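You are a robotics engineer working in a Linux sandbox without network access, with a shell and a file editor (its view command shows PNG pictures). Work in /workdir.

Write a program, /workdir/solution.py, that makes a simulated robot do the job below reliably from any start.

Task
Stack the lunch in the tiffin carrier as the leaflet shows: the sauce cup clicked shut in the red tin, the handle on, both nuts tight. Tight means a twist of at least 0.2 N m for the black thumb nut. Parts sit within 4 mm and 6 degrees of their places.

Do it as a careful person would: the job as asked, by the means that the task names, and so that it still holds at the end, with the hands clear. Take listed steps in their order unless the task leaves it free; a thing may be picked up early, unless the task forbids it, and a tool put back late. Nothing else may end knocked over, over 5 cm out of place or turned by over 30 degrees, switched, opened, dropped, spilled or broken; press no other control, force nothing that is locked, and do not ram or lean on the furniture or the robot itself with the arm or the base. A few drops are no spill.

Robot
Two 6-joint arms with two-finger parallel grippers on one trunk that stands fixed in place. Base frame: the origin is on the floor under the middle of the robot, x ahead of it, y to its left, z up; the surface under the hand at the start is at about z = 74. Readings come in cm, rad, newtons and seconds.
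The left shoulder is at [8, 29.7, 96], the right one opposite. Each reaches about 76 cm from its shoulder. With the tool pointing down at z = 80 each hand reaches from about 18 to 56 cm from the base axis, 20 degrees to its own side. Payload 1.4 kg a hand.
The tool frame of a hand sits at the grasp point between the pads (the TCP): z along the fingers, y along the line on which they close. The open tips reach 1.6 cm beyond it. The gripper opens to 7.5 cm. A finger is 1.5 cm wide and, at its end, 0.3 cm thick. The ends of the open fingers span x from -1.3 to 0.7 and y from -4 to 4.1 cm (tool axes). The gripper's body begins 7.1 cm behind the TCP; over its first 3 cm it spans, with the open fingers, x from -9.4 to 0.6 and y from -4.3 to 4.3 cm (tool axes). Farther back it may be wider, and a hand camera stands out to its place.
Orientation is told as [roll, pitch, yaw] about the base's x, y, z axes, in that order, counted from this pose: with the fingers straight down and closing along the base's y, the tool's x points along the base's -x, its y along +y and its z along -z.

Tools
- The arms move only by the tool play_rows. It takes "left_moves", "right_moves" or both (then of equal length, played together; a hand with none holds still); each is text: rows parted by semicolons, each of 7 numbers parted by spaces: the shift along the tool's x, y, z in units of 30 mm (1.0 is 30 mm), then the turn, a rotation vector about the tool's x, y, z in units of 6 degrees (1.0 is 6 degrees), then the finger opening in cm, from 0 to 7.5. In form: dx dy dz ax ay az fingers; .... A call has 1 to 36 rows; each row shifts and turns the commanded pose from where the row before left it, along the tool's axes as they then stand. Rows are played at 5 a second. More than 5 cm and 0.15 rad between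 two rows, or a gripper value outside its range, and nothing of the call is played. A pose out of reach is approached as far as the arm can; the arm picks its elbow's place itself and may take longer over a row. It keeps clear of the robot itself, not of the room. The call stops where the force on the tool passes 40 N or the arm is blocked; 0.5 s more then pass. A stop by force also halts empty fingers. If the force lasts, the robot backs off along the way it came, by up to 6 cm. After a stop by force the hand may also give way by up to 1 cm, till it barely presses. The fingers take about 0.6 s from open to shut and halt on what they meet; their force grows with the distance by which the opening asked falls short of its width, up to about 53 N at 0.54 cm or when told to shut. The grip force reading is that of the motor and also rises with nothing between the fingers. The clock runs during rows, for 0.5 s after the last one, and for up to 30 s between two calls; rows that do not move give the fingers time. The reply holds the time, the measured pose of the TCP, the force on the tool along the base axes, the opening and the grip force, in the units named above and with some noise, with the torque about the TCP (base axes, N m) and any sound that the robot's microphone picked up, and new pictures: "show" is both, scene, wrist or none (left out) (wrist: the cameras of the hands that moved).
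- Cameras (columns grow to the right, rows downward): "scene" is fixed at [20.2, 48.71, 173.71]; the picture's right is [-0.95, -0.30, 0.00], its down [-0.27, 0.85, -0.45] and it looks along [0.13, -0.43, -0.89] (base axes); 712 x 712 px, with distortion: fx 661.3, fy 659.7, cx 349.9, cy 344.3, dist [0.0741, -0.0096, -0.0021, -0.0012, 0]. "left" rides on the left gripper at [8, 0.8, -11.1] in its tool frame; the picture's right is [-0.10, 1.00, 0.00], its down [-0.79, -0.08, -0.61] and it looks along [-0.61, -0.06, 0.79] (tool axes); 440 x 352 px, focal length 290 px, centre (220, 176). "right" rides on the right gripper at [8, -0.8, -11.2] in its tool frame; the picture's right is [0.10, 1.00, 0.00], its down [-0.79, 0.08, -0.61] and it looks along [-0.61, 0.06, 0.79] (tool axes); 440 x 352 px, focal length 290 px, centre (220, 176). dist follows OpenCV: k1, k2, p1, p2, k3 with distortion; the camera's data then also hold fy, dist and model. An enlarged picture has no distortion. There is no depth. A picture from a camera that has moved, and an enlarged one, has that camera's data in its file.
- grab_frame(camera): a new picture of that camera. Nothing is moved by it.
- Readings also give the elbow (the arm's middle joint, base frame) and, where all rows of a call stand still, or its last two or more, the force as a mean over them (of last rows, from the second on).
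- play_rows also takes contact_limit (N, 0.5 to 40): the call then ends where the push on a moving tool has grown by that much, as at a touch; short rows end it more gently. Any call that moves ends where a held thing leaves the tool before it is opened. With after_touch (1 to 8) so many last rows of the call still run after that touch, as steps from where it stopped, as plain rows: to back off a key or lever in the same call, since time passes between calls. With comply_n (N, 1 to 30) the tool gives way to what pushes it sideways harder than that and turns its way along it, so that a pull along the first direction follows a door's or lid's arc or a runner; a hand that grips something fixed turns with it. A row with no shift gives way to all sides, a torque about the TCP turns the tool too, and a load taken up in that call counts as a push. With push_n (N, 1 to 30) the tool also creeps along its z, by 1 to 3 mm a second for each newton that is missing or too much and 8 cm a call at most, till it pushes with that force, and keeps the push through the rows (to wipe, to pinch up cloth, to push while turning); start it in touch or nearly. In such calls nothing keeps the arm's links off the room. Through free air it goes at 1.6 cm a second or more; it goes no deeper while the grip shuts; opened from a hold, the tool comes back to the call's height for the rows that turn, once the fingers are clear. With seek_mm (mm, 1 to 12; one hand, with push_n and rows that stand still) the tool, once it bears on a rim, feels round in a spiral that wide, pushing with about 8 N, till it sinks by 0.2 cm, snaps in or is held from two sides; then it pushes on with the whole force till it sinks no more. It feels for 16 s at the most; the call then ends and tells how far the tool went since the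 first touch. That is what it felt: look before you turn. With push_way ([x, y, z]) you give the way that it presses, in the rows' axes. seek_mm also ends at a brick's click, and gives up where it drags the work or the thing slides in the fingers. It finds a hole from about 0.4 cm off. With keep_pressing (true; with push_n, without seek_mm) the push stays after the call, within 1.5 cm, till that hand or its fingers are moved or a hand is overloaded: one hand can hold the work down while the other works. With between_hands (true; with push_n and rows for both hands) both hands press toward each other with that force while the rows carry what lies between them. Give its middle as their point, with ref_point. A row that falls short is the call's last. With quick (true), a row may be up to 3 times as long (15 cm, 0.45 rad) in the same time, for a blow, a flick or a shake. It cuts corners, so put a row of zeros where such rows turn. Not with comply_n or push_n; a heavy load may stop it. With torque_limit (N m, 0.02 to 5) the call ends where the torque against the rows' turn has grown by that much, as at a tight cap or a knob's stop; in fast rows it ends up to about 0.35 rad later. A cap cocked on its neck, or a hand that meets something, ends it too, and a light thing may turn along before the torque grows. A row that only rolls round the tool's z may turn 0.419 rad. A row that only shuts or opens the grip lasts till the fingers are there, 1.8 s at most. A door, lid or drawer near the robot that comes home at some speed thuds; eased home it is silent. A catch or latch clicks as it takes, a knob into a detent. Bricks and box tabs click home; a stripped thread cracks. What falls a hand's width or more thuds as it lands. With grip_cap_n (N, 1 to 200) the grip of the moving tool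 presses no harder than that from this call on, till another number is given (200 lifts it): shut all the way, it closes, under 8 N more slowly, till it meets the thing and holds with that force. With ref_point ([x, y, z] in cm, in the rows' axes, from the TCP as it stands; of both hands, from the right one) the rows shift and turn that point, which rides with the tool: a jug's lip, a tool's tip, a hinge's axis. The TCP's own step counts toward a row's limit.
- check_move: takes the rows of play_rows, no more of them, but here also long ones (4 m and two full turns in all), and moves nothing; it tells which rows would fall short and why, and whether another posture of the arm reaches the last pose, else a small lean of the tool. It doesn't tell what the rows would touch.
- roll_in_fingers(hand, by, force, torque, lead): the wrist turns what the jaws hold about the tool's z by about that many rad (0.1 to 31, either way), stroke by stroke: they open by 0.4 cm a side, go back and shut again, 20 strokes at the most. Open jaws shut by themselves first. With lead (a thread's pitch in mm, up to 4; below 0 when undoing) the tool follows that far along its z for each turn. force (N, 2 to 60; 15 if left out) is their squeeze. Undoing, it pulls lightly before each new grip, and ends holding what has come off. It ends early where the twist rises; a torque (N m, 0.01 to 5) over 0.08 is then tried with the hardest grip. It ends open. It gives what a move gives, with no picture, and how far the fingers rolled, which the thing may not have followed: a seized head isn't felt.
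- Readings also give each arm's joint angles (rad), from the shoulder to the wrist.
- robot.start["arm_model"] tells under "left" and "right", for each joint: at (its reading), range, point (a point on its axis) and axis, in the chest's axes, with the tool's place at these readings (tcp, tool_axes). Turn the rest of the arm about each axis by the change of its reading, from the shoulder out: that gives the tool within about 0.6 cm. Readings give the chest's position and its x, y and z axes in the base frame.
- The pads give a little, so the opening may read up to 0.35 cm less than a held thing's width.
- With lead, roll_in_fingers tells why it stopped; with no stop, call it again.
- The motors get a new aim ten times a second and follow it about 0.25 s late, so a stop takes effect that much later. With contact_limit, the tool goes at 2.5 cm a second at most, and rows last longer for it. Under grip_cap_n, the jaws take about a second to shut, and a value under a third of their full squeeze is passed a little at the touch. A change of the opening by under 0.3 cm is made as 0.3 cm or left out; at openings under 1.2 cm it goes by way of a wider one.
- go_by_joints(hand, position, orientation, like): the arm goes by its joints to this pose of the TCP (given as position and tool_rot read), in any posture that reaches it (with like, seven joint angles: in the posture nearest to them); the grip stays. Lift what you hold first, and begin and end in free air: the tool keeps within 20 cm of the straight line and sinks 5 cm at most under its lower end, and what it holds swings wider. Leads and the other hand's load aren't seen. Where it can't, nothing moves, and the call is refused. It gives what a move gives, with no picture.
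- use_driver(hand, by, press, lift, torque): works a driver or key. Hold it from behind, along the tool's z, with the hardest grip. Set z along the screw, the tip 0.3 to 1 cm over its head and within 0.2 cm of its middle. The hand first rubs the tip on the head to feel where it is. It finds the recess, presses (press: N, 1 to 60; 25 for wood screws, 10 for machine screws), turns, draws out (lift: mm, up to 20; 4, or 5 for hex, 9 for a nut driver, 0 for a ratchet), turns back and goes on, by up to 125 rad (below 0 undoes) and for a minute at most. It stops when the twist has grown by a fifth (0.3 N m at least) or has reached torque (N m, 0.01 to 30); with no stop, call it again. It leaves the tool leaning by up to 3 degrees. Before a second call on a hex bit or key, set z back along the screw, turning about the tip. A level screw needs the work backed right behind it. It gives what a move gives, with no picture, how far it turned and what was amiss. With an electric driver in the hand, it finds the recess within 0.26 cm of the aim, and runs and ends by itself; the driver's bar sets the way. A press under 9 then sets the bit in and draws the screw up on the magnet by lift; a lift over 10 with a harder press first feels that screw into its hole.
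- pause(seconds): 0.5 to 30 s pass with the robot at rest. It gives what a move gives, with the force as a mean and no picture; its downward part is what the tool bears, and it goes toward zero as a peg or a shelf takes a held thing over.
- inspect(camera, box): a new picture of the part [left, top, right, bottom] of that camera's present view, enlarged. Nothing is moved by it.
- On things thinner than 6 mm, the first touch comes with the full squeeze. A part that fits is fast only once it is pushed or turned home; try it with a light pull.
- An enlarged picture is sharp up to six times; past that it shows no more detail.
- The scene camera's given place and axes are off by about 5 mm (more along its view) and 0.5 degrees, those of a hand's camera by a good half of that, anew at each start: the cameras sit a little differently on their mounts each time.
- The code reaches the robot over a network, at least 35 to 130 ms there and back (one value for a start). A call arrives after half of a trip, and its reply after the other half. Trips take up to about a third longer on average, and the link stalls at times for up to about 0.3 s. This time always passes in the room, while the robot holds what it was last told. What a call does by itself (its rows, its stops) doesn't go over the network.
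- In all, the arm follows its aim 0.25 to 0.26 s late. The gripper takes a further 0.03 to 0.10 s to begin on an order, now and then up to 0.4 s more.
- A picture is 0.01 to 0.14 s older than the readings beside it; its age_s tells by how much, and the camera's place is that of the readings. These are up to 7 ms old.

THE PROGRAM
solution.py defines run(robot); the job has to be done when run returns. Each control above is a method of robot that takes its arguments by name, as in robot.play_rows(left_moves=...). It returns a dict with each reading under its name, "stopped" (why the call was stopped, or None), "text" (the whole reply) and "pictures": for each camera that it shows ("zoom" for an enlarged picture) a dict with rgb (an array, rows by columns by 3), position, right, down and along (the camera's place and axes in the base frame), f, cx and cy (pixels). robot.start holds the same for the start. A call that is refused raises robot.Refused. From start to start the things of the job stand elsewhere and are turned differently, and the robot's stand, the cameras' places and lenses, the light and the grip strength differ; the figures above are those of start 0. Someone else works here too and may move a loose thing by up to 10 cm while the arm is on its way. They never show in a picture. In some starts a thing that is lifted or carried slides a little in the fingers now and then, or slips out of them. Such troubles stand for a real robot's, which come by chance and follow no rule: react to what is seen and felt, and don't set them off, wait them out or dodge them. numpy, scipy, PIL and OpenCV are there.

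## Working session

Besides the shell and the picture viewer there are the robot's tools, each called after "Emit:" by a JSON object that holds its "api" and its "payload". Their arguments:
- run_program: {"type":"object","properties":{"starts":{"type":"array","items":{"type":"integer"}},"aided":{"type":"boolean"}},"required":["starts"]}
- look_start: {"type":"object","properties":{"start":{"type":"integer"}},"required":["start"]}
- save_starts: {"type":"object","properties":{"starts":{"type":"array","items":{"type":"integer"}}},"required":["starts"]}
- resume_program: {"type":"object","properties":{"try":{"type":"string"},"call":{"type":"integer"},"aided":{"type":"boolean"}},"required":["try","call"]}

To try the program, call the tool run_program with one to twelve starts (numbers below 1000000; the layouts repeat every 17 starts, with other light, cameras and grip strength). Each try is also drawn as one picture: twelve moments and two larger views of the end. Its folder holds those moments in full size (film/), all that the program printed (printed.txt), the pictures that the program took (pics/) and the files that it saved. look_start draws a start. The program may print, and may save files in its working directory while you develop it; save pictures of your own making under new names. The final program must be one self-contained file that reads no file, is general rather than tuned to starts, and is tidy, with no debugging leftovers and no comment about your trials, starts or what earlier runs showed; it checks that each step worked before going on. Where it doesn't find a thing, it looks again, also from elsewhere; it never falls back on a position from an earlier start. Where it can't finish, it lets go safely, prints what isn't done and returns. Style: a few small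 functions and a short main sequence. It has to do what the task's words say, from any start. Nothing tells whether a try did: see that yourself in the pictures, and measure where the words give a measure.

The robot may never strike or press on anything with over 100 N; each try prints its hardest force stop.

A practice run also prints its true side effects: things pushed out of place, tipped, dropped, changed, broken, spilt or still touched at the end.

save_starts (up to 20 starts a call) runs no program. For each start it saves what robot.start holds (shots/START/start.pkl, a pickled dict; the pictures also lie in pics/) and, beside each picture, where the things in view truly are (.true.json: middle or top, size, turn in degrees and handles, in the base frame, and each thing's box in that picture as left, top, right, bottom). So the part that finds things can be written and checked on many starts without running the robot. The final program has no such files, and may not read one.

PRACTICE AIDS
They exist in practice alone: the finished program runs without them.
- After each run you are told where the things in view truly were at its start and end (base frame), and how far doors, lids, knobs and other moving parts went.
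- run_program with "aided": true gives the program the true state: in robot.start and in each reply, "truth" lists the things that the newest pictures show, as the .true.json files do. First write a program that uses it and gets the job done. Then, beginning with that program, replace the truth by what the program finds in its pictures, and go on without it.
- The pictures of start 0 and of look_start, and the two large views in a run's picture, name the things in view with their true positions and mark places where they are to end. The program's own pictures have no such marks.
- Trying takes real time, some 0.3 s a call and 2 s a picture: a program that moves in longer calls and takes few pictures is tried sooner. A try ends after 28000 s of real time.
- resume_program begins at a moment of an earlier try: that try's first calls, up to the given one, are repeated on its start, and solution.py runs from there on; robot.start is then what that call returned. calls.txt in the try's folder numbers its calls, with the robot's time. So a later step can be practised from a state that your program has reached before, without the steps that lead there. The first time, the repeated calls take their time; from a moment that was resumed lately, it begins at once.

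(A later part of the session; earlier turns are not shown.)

```bash
cd /workdir && cat src/p3*.py src/p4*.py
```

```text
# ---------------------------------------------------------------- fitting a model to a picture
# Poses are given in the camera's frame here.

COLOURS = {  # ranges of hue (degrees), saturation, and brightness relative to the table's
    'yellow': ((32, 65), (0.5, 1), (0.2, 9)),
    'green': ((110, 180), (0.3, 1), (0.1, 9)),
    'red': ((-20, 13), (0.6, 1), (0.15, 9)),
    'blue': ((195, 240), (0.4, 1), (0.3, 9)),
    'cream': ((25, 70), (0.15, 0.55), (0.7, 9)),
    'brown': ((0, 32), (0.35, 0.9), (0.2, 9)),
    'sauce': ((-30, 45), (0.1, 0.9), (0.1, 0.75)),
    'grey': ((-60, 300), (0, 0.3), (0.25, 9)),
    'black': ((-60, 300), (0, 1), (0, 0.45)),
}
DIRECTIONS = 8
RANDOM = np.random.default_rng(0)


def lookup(image, u):
    u = u.astype(np.float32)
    return cv2.remap(image, u[..., 0], u[..., 1], cv2.INTER_LINEAR, borderMode=cv2.BORDER_REPLICATE)


class View:
    """One picture, with the bodies (solid or shape, pose) that may hide things in it."""

    def __init__(self, picture):
        self.rgb, self.f = picture['rgb'], picture['f']
        self.centre = np.array([picture['cx'], picture['cy']]) - 0.5
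        self.size = np.array(self.rgb.shape[1::-1])
        self.image = cv2.GaussianBlur(np.sqrt(self.rgb.astype(np.float32) + 10), (0, 0), 0.7)
        self.hsv = cv2.cvtColor(self.image ** 2 - 9.9, cv2.COLOR_RGB2HSV)
        self.hsv[..., 0] = (self.hsv[..., 0] + 60) % 360 - 60
        self.hsv[..., 2] /= np.percentile(self.hsv[..., 2], 85)
        self.bodies, self.maps = [], {}

    def project(self, X):
        return X[..., :2] / np.maximum(X[..., 2:], 0.5) * self.f + self.centre

    def inside(self, u):
        return ((u > 3) & (u < self.size - 4)).all(-1)

    def samples(self, shape, T, edges, spacing):
        """Points on those edges of a shape that face the camera: place in the shape, pixel, normal, sign, weight."""
        step = max(spacing * np.linalg.norm(apply(T, shape.middle)) / self.f, 0.06)
        X, along, out, sign, weight = shape.sample(edges, inv(T)[:3, 3], step)
        u = self.project(apply(T, X))
        tangent = self.project(apply(T, X + 0.01 * along)) - u
        normal = tangent[:, ::-1] * [1, -1] / (np.linalg.norm(tangent, axis=1)[:, None] + 1e-9)
        return X, u, normal, sign * np.sign(((self.project(apply(T, X + 0.01 * out)) - u) * normal).sum(1)), weight

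    def points(self, shape, expected, x=np.zeros(6), spacing=4):
        """The samples in sight after a twist x from the expected pose, and their share.

        What hides them is judged at the expected distance.
        """
        T = expected @ pose(x[:3], x[3:])
        samples = self.samples(shape, T, shape.edges, spacing)
        scale = np.linalg.norm(expected[:3, 3]) / np.linalg.norm(T[:3, 3])
        keep = self.inside(samples[1]) & in_sight(scale * apply(T, samples[0]), self.bodies)
        return [column[keep] for column in samples] + [samples[4] @ keep / samples[4].sum()]

    def motion(self, T, X):
        """How the pixels of the points move with a small twist of the shape: points by 2 by 6."""
        moves = [np.broadcast_to(e, X.shape) for e in np.eye(3)] + [np.cross(e, X) for e in np.eye(3)]
        u = self.project(apply(T, X))
        return np.stack([self.project(apply(T, X + 1e-4 * move)) - u for move in moves], -1) / 1e-4

    def edge_maps(self, slack):
        """For each direction, how clearly an edge of that direction runs within the slack of each pixel."""
        if slack not in self.maps:
            dx, dy = (cv2.Sobel(self.image, cv2.CV_32F, *order) / 8 for order in ((1, 0), (0, 1)))
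            tensor = ((dx + 1j * dy) ** 2).sum(2)
            strength = np.abs(tensor) / (np.abs(tensor) + 0.06)
            disc = cv2.getStructuringElement(cv2.MORPH_ELLIPSE, (2 * slack - 1,) * 2)
            maps = [strength * np.cos(np.angle(tensor) / 2 - k * np.pi / DIRECTIONS) ** 8 for k in range(DIRECTIONS)]
            maps = np.array([cv2.GaussianBlur(cv2.dilate(m, disc), (0, 0), 0.6 * slack) for m in maps])
            self.maps[slack] = np.pad(maps - 0.7 * np.roll(maps, DIRECTIONS // 2, 0), ((0, 0), (1, 1), (1, 1)))
        return self.maps[slack]

    def edge_score(self, u, normal, weight, slack):
        """How well each set of pixels lies on edges."""
        k = np.round(np.arctan2(normal[:, 1], normal[:, 0]) / np.pi * DIRECTIONS).astype(int) % DIRECTIONS
        u = (u + 1.5).astype(int).clip(0, self.size + 1)
        return self.edge_maps(slack)[k, u[..., 1], u[..., 0]] @ weight / weight.sum()

    def paint_score(self, shape, T, moves=np.zeros((1, 3))):
        """For each shift of the shape, the share of the shape's painted points that show their colour."""
        score = np.ones(len(moves))
        for edge, colour in shape.paint:
            X = self.samples(shape, T, [edge], 10)[0]
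            if len(X) < 3:
                return 0 * score
            seen = lookup(self.hsv, self.project(apply(T, X + moves[:, None])))
            low, high = np.array(COLOURS[colour]).T
            score = np.minimum(score, ((seen >= low) & (seen <= high)).all(-1).mean(1))
        return score

    def nearest_edges(self, u, normal, sign, reach):
        """For each point the offset of the likeliest edge along its normal, and that edge's strength."""
        d = np.arange(-np.ceil(reach) - 1, np.ceil(reach) + 1.1, 0.5)
        across = u[:, None] + normal[:, None] * d[:, None]
        profile = np.mean([lookup(self.image, across + k * normal[:, None, ::-1] * [1, -1]) for k in range(-2, 3)], 0)
        rise = profile[:, 2:] - profile[:, :-2]
        strength = np.linalg.norm(rise, axis=2) * np.where(rise.sum(2) * sign[:, None] < 0, 0.15, 1)
        before, at, after, d = strength[:, :-2], strength[:, 1:-1], strength[:, 2:], d[2:-2]
        peaks = at * ((at >= before) & (at >= after))
        best = np.arange(len(u)), (np.sqrt(peaks) * np.exp(-(d / reach) ** 2)).argmax(1)
        between = 0.25 * np.clip((before - after) / (before - 2 * at + after - 1e-9), -1, 1)
        return d[best[1]] + between[best], peaks[best]

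    def guess(self, shape, T, S):
        """The best of many twists drawn from the covariance S, narrowed down step by step."""
        root, x = np.linalg.cholesky(S), np.zeros(6)
        J = self.motion(T, self.points(shape, T)[0]) @ root
        if len(J) < 8:
            return x
        sway, axes = np.linalg.eigh(np.einsum('nik,nil->kl', J, J) / len(J))
        sway, width = np.sqrt(sway.clip(1e-9)), 1.2
        for slack, count in ((8, 12000), (4, 6000), (2, 3000)):
            if sway.max() > 1.5 * slack or slack == 2:
                at = T @ pose(*(root @ x).reshape(2, 3))
                X, u, normal, _, weight, _ = self.points(shape, T, root @ x, spacing=6)
                if len(X) < 8:
                    break
                moves = RANDOM.normal(size=(count, 6)) * width @ axes.T
                moves[0] = 0
                score = self.edge_score(u + np.tensordot(moves @ root.T, self.motion(at, X), (1, 2)), normal, weight, slack)
                x = x + moves[np.argmax(score - 0.01 * ((x + moves) ** 2).sum(1))]
                width = np.minimum(1.0, slack / sway)
        return root @ x

    def fit(self, shape, T, S):
        """Fits the shape near T. Gives the twist, its covariance, the share of points on edges and the share in sight."""
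        x, prior = self.guess(shape, T, S), np.linalg.inv(S)
        blur = np.hypot(0.5, 0.025 * self.f / np.linalg.norm(T[:3, 3]))
        for reach in blur * np.array([6, 5, 4, 3, 3]):
            at = T @ pose(x[:3], x[3:])
            X, u, normal, sign, weight, share = self.points(shape, T, x)
            if len(X) < 12:
                return x, S, 0.0, 0.0
            offset, strength = self.nearest_edges(u, normal, sign, reach)
            J = np.einsum('ni,nik->nk', normal, self.motion(at, X))
            offset, trust = offset + J @ x, weight * np.minimum(strength / 0.4, 1) * min(1, 40 / len(X)) / blur ** 2
            for _ in range(5):
                w = trust / (1 + ((offset - J @ x) / (0.25 * reach)) ** 2)
                covariance = np.linalg.inv(prior + J.T @ (J * w[:, None]))
                x = covariance @ J.T @ (w * offset)
        hits = (np.abs(offset - J @ x) < 1.5 * blur) * np.clip(strength / 0.15 - 0.6, 0, 1)
        telling = [hits @ w / w.sum() for w in (weight, 1.0 * (weight > 1)) if w.sum() > 11]
        return x, covariance, min(telling[0], telling[-1] + 0.2) if telling else 0.0, share

    def candidates(self, shape, T, reach):
        """Rough poses of a shape that rests within reach of T, the likeliest first."""
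        tile, found = min(reach, 5.0), []
        step = min(0.5, reach / 6)
        grid = np.array([(x, y, 0) for x in spread(-tile, tile, step) for y in spread(-tile, tile, step)])
        for x, y in itertools.product(np.arange(tile - reach, reach, 2 * tile), repeat=2):
            middle = T @ pose((x, y, 0))
            tops = apply(middle, grid + (0, 0, min(0.8 * shape.height, 4.5)))
            places = grid[self.inside(self.project(tops)) & in_sight(tops, self.bodies if shape.radius < 6 else ())]
            slack = int(np.clip(1.5 + 0.5 * step * self.f / np.linalg.norm(middle[:3, 3]), 3, 6))
            here = []
            for yaw in np.arange(0, shape.period or 0.01, 0.08) if len(places) else ():
                at, moves = middle @ level(0, 0, 0, yaw), places @ level(0, 0, 0, yaw)[:3, :3]
                moves = moves[self.paint_score(shape, at, moves) > 0.5]
                if len(moves):
                    X, _, normal, _, weight = self.samples(shape, at, shape.edges, 8)
                    score = self.edge_score(self.project(apply(at, X + moves[:, None])), normal, weight, slack)
                    here.append((score.max(), at @ pose(moves[score.argmax()])))
            found += sorted(here, key=lambda c: -c[0])[:1]
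        return [T for score, T in sorted(found, key=lambda c: -c[0]) if score > 0.1]


def in_sight(X, bodies, eye=np.zeros(3)):
    """Which of the points no body hides from the eye."""
    free = np.ones(len(X), bool)
    rays = (X - eye) / np.linalg.norm(X - eye, axis=1)[:, None]
    for body, T in bodies:
        middle = apply(T, body.middle) - eye
        if (middle @ middle - (rays @ middle) ** 2 < body.size ** 2).any():
            back = inv(T)
            free &= ~body.hides(apply(back, X), apply(back, eye))
    return free


# ---------------------------------------------------------------- what is known about the scene

RESTING = np.array([0.3, 0.3, 0.02, 0.002, 0.002, 0.04])
FOUND = np.array([0.6, 0.6, 0.05, 0.002, 0.002, 0.08])
ASKEW = np.array([0.6, 0.6, 0.5, 0.07, 0.07, 0.08])
HELD = np.array([0.25, 0.25, 0.2, 0.03, 0.03, 0.04])
CREPT = np.array([0.02, 0.02, 0.08, 0.003, 0.003, 0.003])
SLID = np.array([0.3, 0.3, 0.6, 0.05, 0.05, 0.08])
SEATED = np.array([0.1, 0.1, 0.05, 0.004, 0.004, 0.012])
RIGID = np.array([0.01, 0.01, 0.01, 0.001, 0.001, 0.001])


def borne_out(verdicts):
    """Whether some things were seen where they should be, and no more were missed than seen."""
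    verdicts = list(verdicts)
    return verdicts.count(True) >= max(verdicts.count(False), 1)


class Filter:
    """A Gaussian estimate of named groups of small errors."""

    def __init__(self):
        self.mean, self.cov, self.groups = np.zeros(0), np.zeros((0, 0)), {}

    def __getitem__(self, name):
        return self.mean[self.groups[name]]

    def renew(self, name, sigma, kept=0.0):
        """Forgets a group, all but the kept share of it."""
        if name not in self.groups:
            self.groups[name] = len(self.mean) + np.arange(len(sigma))
            self.mean, self.cov = np.pad(self.mean, (0, len(sigma))), np.pad(self.cov, (0, len(sigma)))
        i, scale = self.groups[name], np.ones(len(self.mean))
        scale[i] = kept
        self.mean *= scale
        self.cov *= np.outer(scale, scale)
        self.loosen(name, sigma * np.sqrt(1 - np.square(kept)))

    def loosen(self, name, sigma):
        self.cov[self.groups[name], self.groups[name]] += np.square(sigma)

    def jacobian(self, predict, names):
        """The pose that predict gives, and how it twists with the errors of the named groups."""
        T, J = predict(), np.zeros((6, len(self.mean)))
        for i in np.concatenate([self.groups[name] for name in set(names)]):
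            self.mean[i] += 1e-5
            D = inv(T) @ predict()
            self.mean[i] -= 1e-5
            J[:, i] = np.r_[D[:3, 3], D[2, 1], D[0, 2], D[1, 0]] / 1e-5
        return T, J

    def update(self, J, before, x, after):
        """Takes in that a twist with the covariance before was fitted as x, with the covariance after."""
        gain = self.cov @ J.T @ np.linalg.inv(before)
        self.mean += gain @ x
        self.cov += gain @ (after - before) @ gain.T
        self.cov = (self.cov + self.cov.T) / 2


class World:
    """The arms and the things. A thing rests on the table, or rides on an arm or on another thing."""

    def __init__(self, robot):
        self.robot, self.errors, self.things, self.homes, self.clicked = robot, Filter(), {}, {}, False
        self.arms = {side: Arm(self, side) for side in ('left', 'right')}

    def pose(self, name):
        if name in self.arms:
            return self.arms[name].tool()
        carrier, T = self.things[name]
        T = T @ pose(*self.errors[name].reshape(2, 3))
        return self.pose(carrier) @ T if carrier else T

    def groups(self, name):
        """The groups of errors that a pose depends on."""
        if name in self.arms:
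            return self.arms[name].groups
        return [name] + self.groups(self.things[name][0]) if name else []

    def put(self, name, T, sigma, carrier=None):
        self.things[name] = carrier, inv(self.pose(carrier)) @ T if carrier else T
        self.errors.renew(name, sigma)

    def load(self, arm):
        return [name for name, (carrier, _) in self.things.items() if carrier == arm.side]

    def off_trays(self, X):
        """How far each point lies outside the trays; inside one, it is below 0."""
        return np.min([np.abs(apply(inv(self.pose(tray)), X)[..., :2]).max(-1) for tray in TRAYS], 0) - TRAY_HALF

    def floor(self, name, place):
        """The height at which a thing rests at a place."""
        off = set(TRAYS) <= set(self.things) and self.off_trays(place) > 0
        return TABLE if off or name in ('frame', *TRAYS) else TABLE + TRAY_FLOOR

    def bodies(self, without=()):
        """The shapes of the things and the parts of the arms, with their poses."""
        bodies = [(SHAPES[name], self.pose(name)) for name in self.things if name not in (*without, *RODS)]
        return bodies + [part for side, arm in self.arms.items() if side not in without for part in arm.parts()]

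    def expect(self, arm, name):
        """A thing's pose as the arm's camera should see it, the Jacobian, and the covariance."""
        T, J = self.errors.jacobian(lambda: inv(arm.eye()) @ self.pose(name), arm.groups + self.groups(name))
        S = J @ self.errors.cov @ J.T + np.diag(SHAPES[name].error * np.array([0.7] * 3 + [0.1] * 3)) ** 2
        ray = inv(T)[:3, 3] * SHAPES[name].error / SHAPES[name].radius
        S[:3, :3] += np.outer(ray, ray)
        return T, J, S

    def doubt(self, name, base):
        """How unsure the place of a thing's rim is, sideways, as seen from another thing."""
        _, J = self.errors.jacobian(lambda: inv(self.pose(base)) @ self.pose(name), self.groups(base) + self.groups(name))
        lever = ROD * (SHAPES[name].period > 0)
        return np.sqrt(np.diag(J @ self.errors.cov @ J.T) @ [1, 1, 0, 0, 0, lever ** 2])

    def aim(self, view, arm, name):
        """Tells the view what may hide the thing."""
        back, itself = inv(arm.eye()), 'frame' if name in RODS else name
        view.bodies = [(body, back @ T) for body, T in self.bodies([itself]) if body is not CAMERA]

    def measure(self, view, arm, name):
        """Fits a thing near its expected pose. Gives True if it is there, False if not, None if it is out of sight."""
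        self.aim(view, arm, name)
        T, J, S = self.expect(arm, name)
        x, covariance, hits, share = view.fit(SHAPES[name], T, S)
        vague = np.trace(S[:3, :3]) > 1
        if share < (0.5 if vague else 0.15 if name == 'frame' else 0.25):
            return None
        good = bool(hits > (0.7 if vague else SHAPES[name].share) and x @ np.linalg.solve(S, x) < 30)
        if good:
            self.errors.update(J, S, x, covariance)
        return good

    def sightings(self, view, arm, name, centre, reach, sigma):
        """Where a thing may rest within reach of the centre, as (share of its edges found, pose), the best first."""
        shape, fits = SHAPES[name], []
        self.aim(view, arm, name)
        for T in view.candidates(shape, inv(arm.eye()) @ level(*centre[:2], self.floor(name, centre)), reach)[:6]:
            T = arm.eye() @ T
            self.put(name, level(*T[:2, 3], self.floor(name, T[:3, 3]), yaw_of(T)), sigma)
            T, J, S = self.expect(arm, name)
            x, _, hits, share = view.fit(shape, T, S)
            moved = (self.errors.cov @ J.T @ np.linalg.solve(S, x))[self.errors.groups[name]]
            place = self.pose(name) @ pose(moved[:3], moved[3:])
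            del self.things[name]
            taken = any(gap(self.pose(other), place)[0] < 2 for other in self.things if SHAPES[other] is shape)
            if share > 0.5 and not taken and view.paint_score(shape, T @ pose(x[:3], x[3:]))[0] > 0.5:
                fits.append((hits, place))
        return sorted(fits, key=lambda fit: -fit[0])

    def search(self, view, arm, name, centre, reach, sigma):
        """Looks for a thing within reach of the centre, and takes it in if an enlarged picture bears it out."""
        for hits, T in self.sightings(view, arm, name, centre, reach, sigma)[:3]:
            if hits > 0.5:
                close = arm.picture(apply(T, SHAPES[name].points))
                for hits, T in self.sightings(close, arm, name, T[:3, 3], 0.6, sigma):
                    self.put(name, T, sigma)
                    if hits > 0.7 and self.measure(close, arm, name):
                        return True
                    del self.things[name]
        return False

    def look(self, arm, names, more=()):
        """Measures things in a picture enlarged on the names, and some more. Gives what measure gives, by name."""
        view = arm.picture(np.vstack([apply(self.pose(name), SHAPES[name].points) for name in names]))

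        def rank(name):
            self.aim(view, arm, name)
            return -view.points(SHAPES[name], inv(arm.eye()) @ self.pose(name))[-1] * SHAPES[name].size, name
        return {name: self.measure(view, arm, name) for name in sorted({*names, *more}, key=rank)}

    def obstacles(self, arm, without=()):
        """A function that tells how clear of all else the arm is with its load. The leaflet stands behind the trays."""
        other = self.other(arm)
        cloud = np.vstack([apply(T, body.points) for body, T in self.bodies([*without, *self.load(arm), *self.arms])]
                          + [np.empty((0, 3))])
        robot = np.vstack([apply(T, body.points) for body, T in other.parts() + other.planned])
        robot = robot[:0] if other.side in without else robot
        behind = max([apply(self.pose(tray), SHAPES[tray].points)[:, 0].max() + 8 for tray in TRAYS if tray in self.things]
                     + [60])

        def clearance(q, width, load=()):
            parts = arm.parts(q, width)
            parts += [(body, parts[0][1] @ T) for body, T in load]
            least = 6.0
            for body, T in parts:
                corners = apply(T, body.points)
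                low, high = corners.min(0), corners.max(0)
                least = min(least, low[2] - TABLE, behind - high[0], (corners[:, ::2] - PLATFORM).max(1).min())
                if body not in ARM:
                    least = min(least, np.maximum(arm.distance(corners) - PEDESTAL[0], corners[:, 2] - PEDESTAL[1]).min())
                for X, margin in ((cloud, 0), (robot, 2.5)):
                    X = X[((X > low - least - margin) & (X < high + least + margin)).all(1)]
                    if len(X):
                        least = min(least, body.heights(apply(inv(T), X)).max(1).min() - margin)
            return least
        return clearance

    def other(self, arm):
        return self.arms['left' if arm.side == 'right' else 'right']
```

```bash
cd /workdir && cat src/p5*.py src/p6*.py
```

```text
# ---------------------------------------------------------------- an arm

PLAY = np.array([0.12, 0.08, 0.08, 0.12, 0.12, 0.12]) * DEG
PLAY_TRAVEL = np.array([0.005, 0.15, 0.15, 0.1, 0.05, 0.05])
FRICTION = np.array([0.04, 0.18, 0.08, 0.4, 0.4, 0.4]) * DEG
OPEN = 7.5
ROW_UNITS = np.array([3, 3, 3, 6 * DEG, 6 * DEG, 6 * DEG])
POLAR_SCALE = np.array([1, 40, 1, 22, 22, 22])


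def shortened(chain, clear):
    """The chain with its corners cut as far as the legs stay clear."""
    points, short = [p for a, b in zip(chain, chain[1:]) for p in np.linspace(a, b, 3)[1:]], chain[:1]
    while points:
        far = next(i for i in reversed(range(len(points))) if i == 0 or clear(short[-1], points[i]))
        short, points = short + [points[far]], points[far + 1:]
    return short


def connect(start, goal, low, high, clear):
    """A chain of clear legs from start to goal within the bounds, or None. A tree of ways is grown from each end."""
    if clear(start, goal):
        return [start, goal]
    length = lambda a, b: np.linalg.norm((a - b) * POLAR_SCALE)
    trees = [[start]], [[goal]]
    for turn in range(1500):
        mine, theirs, target = trees[turn % 2], trees[1 - turn % 2], RANDOM.uniform(low, high)
        way = min(mine, key=lambda way: length(way[-1], target))
        step = way[-1] + (target - way[-1]) * min(1, RANDOM.uniform(3, 12) / length(way[-1], target))
        if clear(way[-1], step):
            mine.append(way + [step])
            other = min(theirs, key=lambda way: length(way[-1], step))
            if clear(step, other[-1]):
                chain = (mine[-1] + other[::-1])[::-1 if turn % 2 else 1]
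                return shortened(shortened(chain[::-1], clear)[::-1], clear)
    return None


class Arm:
    """Moves one arm. Poses are true ones: the readings are corrected by the errors that the filter has learnt."""

    def __init__(self, world, side):
        self.world, self.robot, self.errors, self.side = world, world.robot, world.errors, side
        self.origin = pose(np.add(self.robot.start['chest position'], (6, 30 if side == 'left' else -30, 0)))
        sigmas = dict(base=[0.4, 0.4, 0.6, 0.008, 0.008, 0.008], offsets=[1.5 * DEG] * 6, sag=[0.4 * DEG] * 3,
                      play=PLAY, hand=[0.12] * 3, camera=[0.3] * 3 + [0.005] * 3)
        self.groups = [(side, name) for name in sigmas]
        for name, sigma in sigmas.items():
            self.errors.renew((side, name), np.array(sigma))
        self.q, self.opening, self.mount, self.drag = None, OPEN, None, np.zeros(6)
        self.planned, self.tried = [], []
        self.read(self.robot.start)
        self.lens = self.view(self.robot.start['pictures'][side])

    def read(self, reply):
        R = Rotation.from_euler('xyz', reply[self.side + '_tool_rot'])
        self.reading = pose(reply[self.side + '_position'], R.as_rotvec()) @ DOWN
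        q = joints(inv(self.origin) @ self.reading)
        if self.q is not None:
            self.errors.renew((self.side, 'play'), PLAY, np.exp(-np.abs(q - self.q) / PLAY_TRAVEL))
        self.q, self.width = q, reply[self.side + '_grip_width']
        self.world.clicked |= 'snap' in reply['text']
        return reply

    def base(self):
        return self.origin @ pose(*self.errors[self.side, 'base'].reshape(2, 3))

    def joint_errors(self, q):
        upper, fore, hand = np.sin([q[1], q[1] + q[2] - BEND, q[1] + q[2] + q[3]])
        sag = self.errors[self.side, 'sag'] * [upper + 0.7 * fore + 0.2 * hand, fore + 0.3 * hand, hand]
        return self.errors[self.side, 'offsets'] + self.errors[self.side, 'play'] + np.r_[0, sag, 0, 0]

    def frames(self, q):
        """The true poses of upper arm, forearm, wrist and tool at the joint readings q."""
        *limbs, tool = self.base() @ np.array(links(q + self.joint_errors(q)))
        return *limbs, tool @ pose(self.errors[self.side, 'hand'])

    def tool(self):
        return self.frames(self.q)[3]

    def eye(self):
        return self.tool() @ self.mount @ pose(*self.errors[self.side, 'camera'].reshape(2, 3))

    def solve(self, T):
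        """The joint readings at which the tool truly has the pose T."""
        q = joints(inv(self.base()) @ T @ pose(-self.errors[self.side, 'hand']))
        return q - self.joint_errors(q)

    def parts(self, q=None, width=None):
        """The arm's solids with their poses, the hand's body first."""
        q, width = self.q if q is None else q, self.width if width is None else width
        *limbs, tool = self.frames(q)
        fingers = [(finger, tool @ pose((0, s * width / 2, 0))) for s, finger in zip((-1, 1), FINGERS)]
        return [(part, tool) for part in (*HAND, CAMERA)] + fingers + list(zip(ARM, limbs))

    def cargo(self):
        """The hull of what the hand holds, with its pose in the tool's frame."""
        return [(Block(SHAPES[name].points, step=9), inv(self.tool()) @ self.world.pose(name)) for name in self.world.load(self)]

    def view(self, picture):
        axes = Rotation.from_matrix(np.c_[picture['right'], picture['down'], picture['along']])
        self.mount = inv(self.reading) @ pose(picture['position'], axes.as_rotvec())
        return View(picture)

    def picture(self, points=None):
        """A new picture, enlarged on the points if they fill only a small part of it."""
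        if points is not None:
            size = self.lens.size
            u = self.lens.project(apply(inv(self.eye()), points)).clip(0, size)
            half = size * np.clip(((np.ptp(u, axis=0) / 2 + 10) / size).max(), 0.11, 0.5)
            middle = np.clip((u.min(0) + u.max(0)) / 2, half, size - half)
            if half[0] < 0.4 * size[0]:
                corners = np.r_[middle - half, middle + half].round().astype(int).tolist()
                return self.view(self.robot.inspect(camera=self.side, box=corners)['pictures']['zoom'])
        return self.view(self.robot.grab_frame(camera=self.side)['pictures'][self.side])

    def play(self, poses, rest=1, **options):
        """Passes through the poses, a row each, and rests for some rows. Tells whether a limit among the options stopped it.

        Each joint is aimed ahead by what its friction drags it back.
        """
        path, before, stations, rows = [self.q, *map(self.solve, poses)], self.drag, [self.reading], []
        for a, b in zip(path, path[1:]):
            self.drag = self.drag + (FRICTION * np.sign(b - a) - self.drag) * (1 - np.exp(-np.abs(b - a) / (0.15 * DEG)))
            stations.append(self.origin @ links(b + self.drag - before)[3])
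        for step in [twist(inv(A) @ B) for A, B in zip(stations, stations[1:])] + [np.zeros(6)] * rest:
            count = int(max(np.linalg.norm(step[:3]) / 4.5, np.linalg.norm(step[3:]) / 0.145)) + 1
            rows += [' '.join(f'{v:.4f}' for v in (*step / ROW_UNITS / count, self.opening))] * count
        for i in range(0, len(rows), 36):
            stop = self.read(self.robot.play_rows(**{self.side + '_moves': ';'.join(rows[i:i + 36])}, **options))['stopped']
            if stop and not {'contact_limit', 'torque_limit', 'push_n'} & set(options):
                raise Trouble(stop)
            if stop:
                return True
        return False

    def move(self, T, step=1.5, **options):
        """Moves the tool in a straight line."""
        start = self.tool()
        shift, turn = T[:3, 3] - start[:3, 3], twist(inv(start) @ T)[3:]
        count = int(max(np.linalg.norm(shift) / step, np.linalg.norm(turn) / 0.08)) + 1
        return self.play([pose(shift * t) @ start @ pose(turn=turn * t) for t in np.arange(1, count + 1) / count], **options)

    def settle(self, T, within=0.04):
        """Moves to T and works off what friction leaves of the way."""
        for _ in range(4):
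            distance, angle = gap(self.tool(), T)
            if distance + 7 * angle > 2 * within:
                self.move(T)

    def fingers(self, opening, **options):
        self.opening = opening
        self.play([], rest=5, **options)

    def distance(self, X):
        return np.linalg.norm(np.asarray(X)[..., :2] - self.origin[:2, 3], axis=-1)

    def polar(self, T):
        """A tool pose as radius, heading, height, yaw from the heading, tilt and lean."""
        x, y, z = T[:3, 3] - self.origin[:3, 3]
        lean, pitch, yaw = Rotation.from_matrix((T @ DOWN)[:3, :3]).as_euler('xyz')
        return np.array([np.hypot(x, y), np.arctan2(y, x), z, wrap(yaw - np.arctan2(y, x)), -pitch, lean])

    def from_polar(self, radius, heading, z, yaw, tilt, lean):
        place = apply(self.origin, (radius * np.cos(heading), radius * np.sin(heading), z))
        return tool_pose(place, heading + yaw, tilt, lean)

    def route(self, T):
        """Poses a row apart on a free way to T, or None. What the hand holds stays level on it."""
        clearance, load = self.world.obstacles(self), self.cargo()
        start, goal = self.polar(self.tool()), self.polar(T)
        ends = [(E[:3, 3], clearance(self.solve(E), self.width, load)) for E in (self.tool(), T)]
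        if ends[1][1] < 0:
            return None

        def free(point):
            P = self.from_polar(*point)
            needed = min([2.5] + [room - 0.3 + 0.15 * np.linalg.norm(P[:3, 3] - place) for place, room in ends])
            q = self.solve(P)
            return joint_room(q) > min(0, joint_room(self.q) - 0.02) and clearance(q, self.width, load) > needed

        def leg(a, b):
            d = b - a
            count = int(max(np.linalg.norm(d * POLAR_SCALE) / 2, 12.5 * (abs(d[1] + d[3]) + abs(d[4:]).sum()))) + 2
            return [a + d * t for t in 0.5 - 0.5 * np.cos(np.linspace(0, np.pi, count + 1)[1:])]

        low = np.minimum(start, goal) - (12, 0.3, 0, 0.6, 0, 0)
        high = np.maximum(start, goal) + (4, 0.3, 14, 0.6, 0 if load else 0.5, 0)
        low[0] = max(low[0], 17)
        chain = connect(start, goal, low, high, lambda a, b: all(map(free, leg(a, b)[::-4])) and all(map(free, leg(a, b))))
        return chain and [self.from_polar(*point) for a, b in zip(chain, chain[1:]) for point in leg(a, b)]

    def travel(self, T):
        """Goes to T on a free way. Tells whether there was one."""
        poses = self.route(T)
        if poses:
            self.play(poses)
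        return bool(poses)

    def withdraw(self, least=0):
        """Rises straight up until the hand and its load are clear of all things."""
        clearance, load, now = self.world.obstacles(self, [self.world.other(self).side]), self.cargo(), self.tool()
        for rise in range(least, 20):
            q = self.solve(raised(now, rise))
            if clearance(q, self.width, load) > 1.8 or joint_room(q) < min(0.02, joint_room(self.q)):
                break
        if rise:
            self.move(raised(now, rise), 0.8)


# ---------------------------------------------------------------- looking


def park(arm):
    """Takes the hand up and out to its own side. Tells whether it got there."""
    T = arm.from_polar(23, 0.9 * np.sign(arm.origin[1, 3]), 6, 0, 5 * DEG, 0)
    return gap(arm.tool(), T)[0] < 3 or arm.travel(T)


def park_both(world):
    """Parks the arms, first the one that is not hemmed in by the other."""
    for arm in 2 * list(world.arms.values()):
        park(arm)


def go(arm, T):
    """Travels to T; if need be, the other arm makes way, unless it grips something."""
    other = arm.world.other(arm)
    if not (arm.travel(T) or (other.opening == 0 or park(other)) and (arm.travel(T) or arm.travel(T))):
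        raise Trouble(f'the {arm.side} arm finds no free way')


def view_poses(arm, centre, distances, slopes, sights, rolls=(0,)):
    """Tool poses in reach from which the camera sees the centre, as (pose, camera place, distance, slope).

    The sight is the angle between the line of view and the tool's z; from 34 degrees on the view runs between the fingers.
    """
    swings = arm.polar(pose(centre))[1] + np.radians(np.arange(-90, 91, 15))
    for distance, slope, yaw in itertools.product(distances, np.radians(slopes), swings):
        ray = level(*centre, yaw) @ pose(turn=(0, slope, 0)) @ pose((-distance, 0, 0))
        eye = ray[:3, 3]
        for sight, roll in itertools.product(np.radians(sights), np.radians(rolls)) if eye[0] > 8 else ():
            T = ray @ pose(turn=(roll, 0, 0)) @ tool_pose((0, 0, 0), 0, np.pi / 2 - sight) @ pose(-arm.mount[:3, 3])
            if arm.distance(T[:3, 3]) > 17 and joint_room(arm.solve(T)) > 0.05:
                yield T, eye, distance, slope


def go_to_first(arm, poses):
    """Travels to the first of the poses to which there is a free way. Tells whether there was one."""
    clearance, load = arm.world.obstacles(arm), arm.cargo()
    free = (T for T in poses if joint_room(arm.solve(T)) > 0.04 and clearance(arm.solve(T), arm.width, load) > 1.5)
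    return any(map(arm.travel, itertools.islice(free, 6)))


def good_views(arm, names, elsewhere=False):
    """Tool poses from which the arm's camera sees the things, the best first."""
    world = arm.world
    centre = np.mean([apply(world.pose(name), SHAPES[name].middle) for name in names], 0)
    bodies = {name: world.bodies([name, arm.side, 'frame']) for name in names}
    now = centre - arm.eye()[:3, 3]

    def worth(T, eye, distance, slope):
        q, seen = arm.solve(T), []
        fingers = [part for part in arm.parts(q) if part[0] in FINGERS]
        for name, others in bodies.items():
            shape, P = SHAPES[name], world.pose(name)
            X, *_, weight = shape.sample(shape.edges, apply(inv(P), eye), 0.8)
            X = apply(P, X)
            shown = arm.lens.inside(arm.lens.project(apply(inv(T @ arm.mount), X))) & in_sight(X, others + fingers, eye)
            seen.append(min(shown @ weight ** 2 / (weight @ weight), 0.8))
        alike = (centre - eye) @ now / distance / np.linalg.norm(now)
        ease = distance / 100 + 0.25 * abs(slope - 42 * DEG) + 0.02 * abs(q[4:]).sum()
        return (seen[0] + 2 * np.mean(seen)) / 2 - ease - elsewhere * np.exp(6 * (alike - 1))

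    options = view_poses(arm, centre, (27, 33, 39, 45, 51), (25, 35, 45, 55, 65), (20, 30), (-60, -30, 0, 30, 60))
    return [view[0] for view in sorted(options, key=lambda view: -worth(*view))]


def watch(arm, names, elsewhere=False):
    return go_to_first(arm, good_views(arm, names, elsewhere))


def overlook(arm, centre):
    """Brings the arm's camera high over a place, with the fingers above the height of the rods."""
    options = view_poses(arm, np.r_[centre[:2], TABLE + 2], (36, 40, 44, 48), (45, 52, 60, 68, 76), [19])
    options = [view for view in options if view[0][2, 3] > TABLE + ROD_TOP + 5 and view[0][0, 3] < 46]
    options.sort(key=lambda view: view[2] / 20 + 3 * abs(view[3] - 52 * DEG) + 0.3 * abs(arm.solve(view[0])[4:]).sum())
    return go_to_first(arm, [view[0] for view in options])


def nearest_arm(world, place):
    return min(world.arms.values(), key=lambda arm: arm.distance(place))


def find(world, name, centre, reach):
    """Finds a thing near the centre: from where the camera is, then from other places, farther around and lying askew."""
    lost = {thing: world.things[thing] for thing in world.things if name in world.groups(thing)}
    world.things = {thing: entry for thing, entry in world.things.items() if thing not in lost}
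    arm, heading = nearest_arm(world, centre), RANDOM.uniform(0, 2 * np.pi)
    try:
        for attempt in range(12):
            if attempt:
                aim = centre + level(0, 0, 0, heading + 2.4 * attempt)[:3, 0] * (attempt > 1) * min(2 + 1.3 * attempt, reach + 2)
                arm = nearest_arm(world, aim)
                arm = world.other(arm) if attempt % 4 == 3 else arm
                park(world.other(arm))
                if not overlook(arm, aim):
                    continue
            view = arm.picture()
            for known in list(world.things):
                world.measure(view, arm, known)
            sigmas = (FOUND, ASKEW) if attempt and name in world.homes else (FOUND,)
            if any(world.search(view, arm, name, centre, reach + 10 * (attempt > 5), sigma) for sigma in sigmas):
                return
    finally:
        world.things = {**lost, **world.things}
    raise Trouble(f'the {name} is not to be seen')


def survey(world):
    """Finds the fingers in their cameras, then all things.

    Each arm begins ahead of itself; one part leads to its tray, and the tray to the rest.
    """
    place = lambda name: world.pose(name)[:3, 3]
    world.things.clear()
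    park_both(world)
    for arm in world.arms.values():
        world.look(arm, [arm.side])
    for side, first, tray, others in (('right', 'lid', 'brown tray', ('red tin', 'handle')),
                                      ('left', 'green tin', 'grey tray', ('yellow tin', 'cap', 'cup', *NUTS))):
        ahead = apply(world.arms[side].origin, (34, -10, 0))
        park(world.other(world.arms[side]))
        overlook(world.arms[side], ahead)
        world.look(world.arms[side], [side])
        find(world, first, ahead, 25)
        find(world, tray, place(first), 15)
        for name in others:
            find(world, name, place(tray), 15)
    find(world, 'frame', (place('grey tray') + place('brown tray')) / 2, 15)
    for rod, x in zip(RODS, (ROD, -ROD)):
        world.put(rod, world.pose('frame') @ pose((x, 0, ROD_TOP)), RIGID, 'frame')
```

```bash
cd /workdir && cat src/p7*.py src/p8*.py
```

```text
# ---------------------------------------------------------------- planning

TIN_GRIP = Grip(width=0.33, opening=2.4, tips=3.35, force=200)
NUT_GRIP = Grip(width=2.6, opening=3.6, tips=0.45, force=200)
GRIPS = {'frame': Grip(0.58, 3.0, 13.0, 200), 'yellow tin': TIN_GRIP, 'green tin': TIN_GRIP, 'red tin': TIN_GRIP,
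         'cup': Grip(4.1, 5.2, 1.05, 12), 'cap': Grip(4.8, 5.9, 0.25, 12), 'lid': Grip(3.0, 4.6, 1.6, 200),
         'handle': Grip(1.6, 5.0, 6.1, 200), 'first nut': NUT_GRIP, 'second nut': NUT_GRIP}
# In the leaflet's order: on what each part sits and how high, the two heights at which it is lined up on its
# way down, and what else shows where its seat is.
SEATS = {'yellow tin': Seat('frame', 0.6, (21.2, 16.25), RODS),
         'green tin': Seat('frame', 5.2, (21.2, 16.25), RODS),
         'red tin': Seat('frame', 9.8, (21.2, 16.25), RODS),
         'cup': Seat('red tin', 0.7, (7.2, 1.9), ('red tin',)),
         'cap': Seat('cup', 2.1, (6.4, 3.3), ('red tin',)),
         'lid': Seat('red tin', 4.4, (11.4, 5.6), ('red tin',)),
         'handle': Seat('frame', 14.45, (21.2, 19.65), RODS),
         'first nut': Seat('first rod', -0.7, (2.0, 0.4), ('first rod', 'handle')),
         'second nut': Seat('second rod', -0.7, (2.0, 0.4), ('second rod', 'handle'))}
NUT_DOWN = -1.3
Carry = namedtuple('Carry', 'cost arm grasp turn')


def lift_of(name):
    """How far over its grasp the hand is clear of a thing."""
    return SHAPES[name].height - GRIPS[name].tips + 2.4


def grasps(name):
    """The tool poses in which a thing can be held, in the thing's own frame."""
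    around = np.radians(np.arange(0, 360, 15))
    across = around[np.abs(np.sin(around)) > 0.7]
    if 'tin' in name:
        spots = [(5.35 * np.cos(a), 5.35 * np.sin(a), a + s * np.pi / 2) for a in across for s in (-1, 1)]
    elif name == 'frame':
        spots = [(x, 0, a) for x in (-ROD, ROD) for a in across]
    else:
        spots = [(0, 0, a) for a in (around[::12] if name == 'handle' else around)]
    from_pads = pose((0 if name in NUTS else 0.4, 0, -0.7))
    upright = [tool_pose((x, y, GRIPS[name].tips + 0.9 * np.cos(tilt) + np.sin(tilt)), yaw, tilt) @ from_pads
               for tilt in np.radians((0, 10, 20, 30)) for x, y, yaw in spots]
    leans = np.radians((0, -15, 15, -30, 30) if name == 'handle' else [0])
    return [pose((0, 0, 7.4), (lean, 0, 0)) @ pose((0, 0, -7.4)) @ G for lean in leans for G in upright]


def alike(name):
    """The turns that leave a thing the same."""
    return [level(0, 0, 0, a) for a in np.arange(0, 6.28, SHAPES[name].period or 15 * DEG)]


def strain(arm, name):
    """A function that tells how awkward it is to grip a thing at a tool pose and to rise from there; infinite if impossible."""
    clearance, grip, known = arm.world.obstacles(arm, [arm.world.other(arm).side, name]), GRIPS[name], {}

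    def cost(T, rise):
        qs = [arm.solve(raised(T, h)) for h in (0, rise / 2, rise)]
        room = min(map(joint_room, qs))
        if room < 0.04:
            return np.inf
        free = min([clearance(q, grip.opening) for q in qs] + [clearance(qs[0], grip.width)])
        crowding = 0.1 * max(38 - arm.world.other(arm).distance(T[:3, 3]), 0)
        failures = sum(np.abs((T - P) * (5, 5, 5, 1)).max() < 2.5 for P in arm.tried)
        return 0.1 / room + 0.6 / (free + 0.1) + (1 + T[2, 2]) * 3 + crowding + 2 * failures if free > 0 else np.inf

    def remembered(T, rise):
        key = (*T.round(2).ravel(), rise)
        if key not in known:
            known[key] = cost(T, rise)
        return known[key]
    return remembered


def best_carry(world, name, start, goal, rise):
    """The easiest way for one arm to take a thing from start to goal, where it may be turned to suit."""
    best = Carry(np.inf, None, None, None)
    for arm in world.arms.values():
        costs = strain(arm, name)
        for G in grasps(name):
            taking = costs(start @ G, lift_of(name))
            for turn in alike(name) if taking < best.cost else ():
                total = taking + costs(goal @ turn @ G, rise)
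                if total < best.cost:
                    best = Carry(total, arm, G, turn)
    return best


def seat_pose(world, name, height=None):
    seat = SEATS[name]
    return raised(level(*world.pose(seat.base)[:3, 3], yaw_of(world.pose(seat.base))), seat.height if height is None else height)


def carry_to_seat(world, name, start):
    rise = SEATS[name].stations[0] - SEATS[name].height
    return best_carry(world, name, start, seat_pose(world, name), rise)


def places_between_trays(world, margin):
    """Places on a grid that lie so far inside the outline of both trays, and so on the table."""
    hull = ConvexHull(np.vstack([apply(world.pose(tray), SHAPES[tray].points)[:, :2] for tray in TRAYS]))
    X = np.array([(x, y, TABLE) for x in range(15, 66) for y in range(-50, 41)], float)
    return X[(X[:, :2] @ hull.equations[:, :2].T + hull.equations[:, 2]).max(1) < -margin]


def stands(world):
    """Poses for the frame at which each hand can work on the rod at its own side, the best first."""
    X, (left, right), now = places_between_trays(world, 4.5), world.arms.values(), world.pose('frame')
    X, options = X[world.off_trays(X) > 9.5], []
    for yaw in np.radians(np.arange(45, 136, 15)):
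        along = ROD * np.array([np.cos(yaw), np.sin(yaw), 0])
        far = np.maximum(left.distance(X + along), right.distance(X - along))
        either = np.max([np.minimum(left.distance(X + s * along), right.distance(X + s * along)) for s in (-1, 1)], 0)
        cost = (3 * (either - 36.5).clip(0) + 2 * (far - 47).clip(0) + 0.7 * (left.distance(X) - 44).clip(0)
                + (right.distance(X) - 42).clip(0) + (33 - X[:, 0]).clip(0) + 0.1 * np.linalg.norm(X - now[:3, 3], axis=1))
        options.append((cost.min(), level(*X[cost.argmin()], yaw)))
    return [T for _, T in sorted(options, key=lambda option: option[0])]


def free_spots(world, name):
    """Poses at which a thing can be put down, well apart from each other, the nearest to both arms first."""
    size, places = SHAPES[name].radius, []
    X = places_between_trays(world, size)
    room = np.min([np.linalg.norm(X[:, :2] - world.pose(other)[:2, 3], axis=1) - SHAPES[other].radius
                   for other in world.things if other not in (name, *TRAYS)], 0) - size
    X = X[(np.abs(world.off_trays(X)) > size + 2) & (room > 3)]
    for place in X[np.argsort(np.maximum(*(arm.distance(X) for arm in world.arms.values())))]:
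        if all(np.linalg.norm(place - other) > 4 for other in places):
            places.append(place)
    yaws = (0, np.pi / 2) if SHAPES[name].period else (0,)
    return [level(*place[:2], world.floor(name, place), yaw) for place in places[:30] for yaw in yaws]


def relay(world, name):
    """A free spot from which a part can go to its seat, or at least one nearer to that, and the carry to it."""
    start, last, options = world.pose(name), nearest_arm(world, seat_pose(world, name)[:3, 3]), []
    for spot in free_spots(world, name):
        there = best_carry(world, name, start, spot, lift_of(name))
        if there.arm:
            onward = carry_to_seat(world, name, spot)
            options.append((there.cost + min(onward.cost, 100 + last.distance(spot[:3, 3])), spot, there, onward))
        if sum(option[0] < 100 for option in options) > 4:
            break
    for _, spot, there, onward in sorted(options, key=lambda option: option[0]):
        visits = [(there.arm, there.turn @ there.grasp)] + [(onward.arm, onward.grasp)] * bool(onward.arm)
        if all(arm.route(raised(spot @ G, lift_of(name))) for arm, G in visits):
            return spot, there
    raise Trouble(f'the {name} is out of reach')


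def nut_grasp(yaw, tilt):
    """A grasp on a seated nut. The tilt brings the wrist over the nut, and the backs of the fingers past the handle."""
    return tool_pose((0, 0, 1.7), yaw, tilt) @ pose((0.15, 0, -0.7))


def stroke(arm, nut):
    """The longest run of grasps through which the hand can turn a seated nut clockwise and touch nothing else."""
    clearance, low = arm.world.obstacles(arm, [nut]), seat_pose(arm.world, nut, NUT_DOWN)
    reached = lambda G, rise: joint_room(arm.solve(raised(low @ G, rise))) > 0.07
    free = lambda G: reached(G, 0.6) and clearance(arm.solve(low @ G), NUT_GRIP.opening) > 0.3
    yaws, runs = arm.polar(low)[1] - yaw_of(low) + np.radians(np.arange(180, -180, -5)), [[]]
    for tilt in np.radians((15, 22)):
        runs += [list(itertools.dropwhile(lambda G: not reached(G, 0.6 + lift_of(nut)), run))
                 for ok, run in itertools.groupby([nut_grasp(yaw, tilt) for yaw in yaws], free) if ok]
    return max(runs, key=len)[:35]


def plan_turning(world, nut, other):
    """The arm and the stroke that turn a nut best while the other hand holds the carrier by the other nut, and that grasp."""
    options, T = [], seat_pose(world, other)
    away = yaw_of(T) + np.pi * (other == NUTS[0])
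    for holder in world.arms.values():
        costs, arm = strain(holder, other), world.other(holder)
        for yaw, tilt in itertools.product(np.radians(np.arange(-60, 61, 15)), np.radians((35, 45, 55))):
            G = nut_grasp(away + yaw - yaw_of(T), tilt)
            cost = costs(T @ G, lift_of(other))
            if cost < np.inf:
                holder.planned = holder.parts(holder.solve(T @ G))
                grasps, holder.planned = stroke(arm, nut), []
                options.append((cost + 100 / (len(grasps) + 0.1), arm, grasps, G))
    options = [option for option in options if len(option[2]) > 5]
    if not options:
        raise Trouble(f'there is no room to turn the {nut}')
    return min(options, key=lambda option: option[0])[1:]


# ---------------------------------------------------------------- handling

TOUCH, TIGHT = 12, 0.4


def holds(arm, name):
    return GRIPS[name].width * 0.8 - 0.12 < arm.width < GRIPS[name].width + 0.35


def spread_fingers(arm):
    """Opens the empty hand wide where there is room, so that its camera has a free view."""
    if arm.opening < OPEN and arm.world.obstacles(arm)(arm.q, OPEN) > 0.8:
        arm.fingers(OPEN)


def approach(arm, name, G, opening):
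    """Brings the open fingers down to the pose G on a thing, which the hand's camera measures on the way."""
    world, planned, company = arm.world, arm.world.pose(name), stack(arm.world) * (name in stack(arm.world))
    arm.tried.append(planned @ G)
    arm.fingers(opening)
    go(arm, raised(planned @ G, lift_of(name)))
    for height in (lift_of(name), lift_of(name) - 1.7):
        arm.settle(raised(world.pose(name) @ G, height), 0.15)
        world.errors.loosen('frame' if company else name, RESTING / 2)
        if not borne_out(world.look(arm, [name], company).values()) or gap(world.pose(name), planned)[0] > 1.5:
            raise Trouble(f'the {name} is not where it was')
    arm.settle(raised(world.pose(name) @ G, height), 0.08)
    if arm.move(world.pose(name) @ G, 0.5, contact_limit=TOUCH):
        raise Trouble(f'the fingers met something at the {name}')
    arm.settle(world.pose(name) @ G, 0.06)
    if gap(arm.tool(), world.pose(name) @ G)[0] > 0.6:
        raise Trouble(f'the fingers did not get to the {name}')


def grip(arm, name):
    arm.fingers(0, grip_cap_n=GRIPS[name].force)
    if not holds(arm, name):
        raise Trouble(f'the fingers missed the {name}')


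def take(arm, name, G):
    """Grips a thing with the tool at G on it."""
    world = arm.world
    approach(arm, name, G, GRIPS[name].opening)
    grip(arm, name)
    if name == 'frame' or name not in stack(world):
        world.homes[name] = world.pose(name)
    world.put(name, world.pose(name), HELD, arm.side)


def sight(world, name, eyes, marks=()):
    """Measures a part, and with marks the stack too. If the part is not where it was, it is sought a little farther off.

    Gives what measure gives for the part, and whether the stack was seen.
    """
    for slack in (CREPT, SLID):
        world.errors.loosen(name, slack)
        looks = [world.look(eye, [name, *marks], stack(world) if marks else ()) for eye in eyes]
        verdicts = [look[name] for look in looks if look[name] is not None]
        if any(verdicts) or not verdicts:
            break
    return max(verdicts, default=None), borne_out(look[thing] for look in looks for thing in look if thing != name)


def check_hold(arm, name):
    if not holds(arm, name) or sight(arm.world, name, [arm])[0] is False:
        raise Trouble(f'the {name} has slipped')


def pick_up(arm, name, G):
    take(arm, name, G)
    arm.withdraw(3)
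    check_hold(arm, name)


def tool_for(arm, name, T):
    """The tool pose that gives the held thing the pose T."""
    return T @ inv(arm.world.pose(name)) @ arm.tool()


def lower(arm, name, T, heights):
    """Lowers the held thing through these heights over the pose T, until it touches."""
    any(arm.move(tool_for(arm, name, raised(T, height)), 0.4, contact_limit=TOUCH) for height in heights)


def let_go(arm, name, T, carrier=None):
    """Opens the fingers on a thing that now rests at T, and rises from it."""
    arm.fingers(GRIPS[name].opening)
    arm.world.put(name, T, SEATED if carrier else RESTING, carrier)
    arm.withdraw(int(lift_of(name)))
    spread_fingers(arm)


def set_down(arm, name, spot):
    """Puts the held thing down on a free spot."""
    go(arm, tool_for(arm, name, raised(spot, 4)))
    arm.world.errors.loosen(name, HELD)
    sight(arm.world, name, [arm])
    arm.settle(tool_for(arm, name, raised(spot, 2)), 0.15)
    lower(arm, name, spot, (0.6, 0.2, 0))
    let_go(arm, name, spot)


def within_reach(world, name):
    """How a part can be carried to its seat. If no arm reaches both, it is first handed on by way of free spots."""
    for _ in range(4):
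        park_both(world)
        carry = carry_to_seat(world, name, world.pose(name))
        if carry.arm:
            return carry
        spot, carry = relay(world, name)
        pick_up(carry.arm, name, carry.grasp)
        set_down(carry.arm, name, spot @ carry.turn)
    raise Trouble(f'the {name} is out of reach')


def stack(world):
    """The frame and what is on it."""
    return [name for name in world.things if 'frame' in world.groups(name)]


def post_watcher(carry, name, elsewhere=False):
    """Brings the other arm's camera to where it sees the part come down on its seat, out of the carrying arm's way.

    Tells whether there was such a place.
    """
    arm, world, seat = carry.arm, carry.arm.world, SEATS[name]
    watcher, kept = world.other(arm), (arm.q, arm.width, world.things[name])
    way = [seat_pose(world, name, height) @ carry.turn for height in spread(seat.height, seat.stations[0], 4)]
    spread_fingers(watcher)
    arm.planned = [part for T in (*way, raised(world.pose(name), 3)) for part in arm.parts(arm.solve(T @ carry.grasp))]
    station = seat_pose(world, name, seat.stations[1]) @ carry.turn
    arm.q, arm.width, world.things[name] = arm.solve(station @ carry.grasp), GRIPS[name].width, (None, station)
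    views = good_views(watcher, [name, *seat.marks], elsewhere)
    arm.q, arm.width, world.things[name] = kept
    try:
        return go_to_first(watcher, views)
    finally:
        arm.planned = []


def watched_carry(world, name):
    """A way to carry a part to its seat that leaves the other arm a place to watch from. That arm is brought there."""
    for _ in range(6):
        carry = within_reach(world, name)
        if post_watcher(carry, name):
            return carry
        carry.arm.tried.append(world.pose(name) @ carry.grasp)
    raise Trouble(f'the seat of the {name} cannot be watched')


def observe(arm, name, marks):
    return sight(arm.world, name, (arm, arm.world.other(arm)), marks)


def miss(world, name, T):
    """How far a part's two ends are from those of the pose T: sideways, and in height."""
    ends = np.array([(x, 0, 3) for x in (-1, 1)]) * (min(SHAPES[name].radius, ROD), 0, SHAPES[name].period > 0)
    off = apply(world.pose(name), ends) - apply(T, ends)
    return np.linalg.norm(off[:, :2], axis=1).max(), np.abs(off[:, 2]).max()


def line_up(carry, name, height, within):
    """Steers the held part to a height over its seat. Where one line of view leaves doubt, the watcher takes another."""
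    arm, world, seat = carry.arm, carry.arm.world, SEATS[name]
    goal = lambda: seat_pose(world, name, height) @ carry.turn
    for attempt in range(10):
        arm.move(tool_for(arm, name, goal()))
        arm.settle(tool_for(arm, name, goal()), 0.7 * within)
        seen = observe(arm, name, seat.marks)
        if not holds(arm, name) or seen[0] is False:
            raise Trouble(f'the {name} has slipped')
        if not all(seen) or world.doubt(name, seat.base) > within + 0.015 * (attempt + 1):
            post_watcher(carry, name, elsewhere=True)
            seen = observe(arm, name, seat.marks)
        aside, above = miss(world, name, goal())
        if all(seen) and aside < within + 0.005 * attempt and above < within + 0.1:
            return
    raise Trouble(f'the {name} could not be lined up')


def confirm(arm, name, test):
    """Measures a part and the stack afresh until the test holds, if need be from other sides. Tells whether it held."""
    marks = ['frame'] if SEATS[name].base == 'frame' else SEATS[name].marks
    for attempt in range(3):
        if attempt:
            watch(arm.world.other(arm), [name, *marks], elsewhere=True)
        arm.world.errors.loosen(name, HELD / 2)
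        arm.world.errors.loosen('frame', RESTING / (2 if attempt else 4))
        if all(observe(arm, name, marks)) and test():
            return True
    return False


def descend(carry, name, heights, within):
    """Lowers the held part through these heights over its seat, and checks that it got there."""
    arm, world = carry.arm, carry.arm.world
    lower(arm, name, seat_pose(world, name, 0) @ carry.turn, heights)
    if not confirm(arm, name, lambda: max(miss(world, name, seat_pose(world, name, heights[-1]) @ carry.turn)) < within):
        raise Trouble(f'the {name} was caught on its way down')
```

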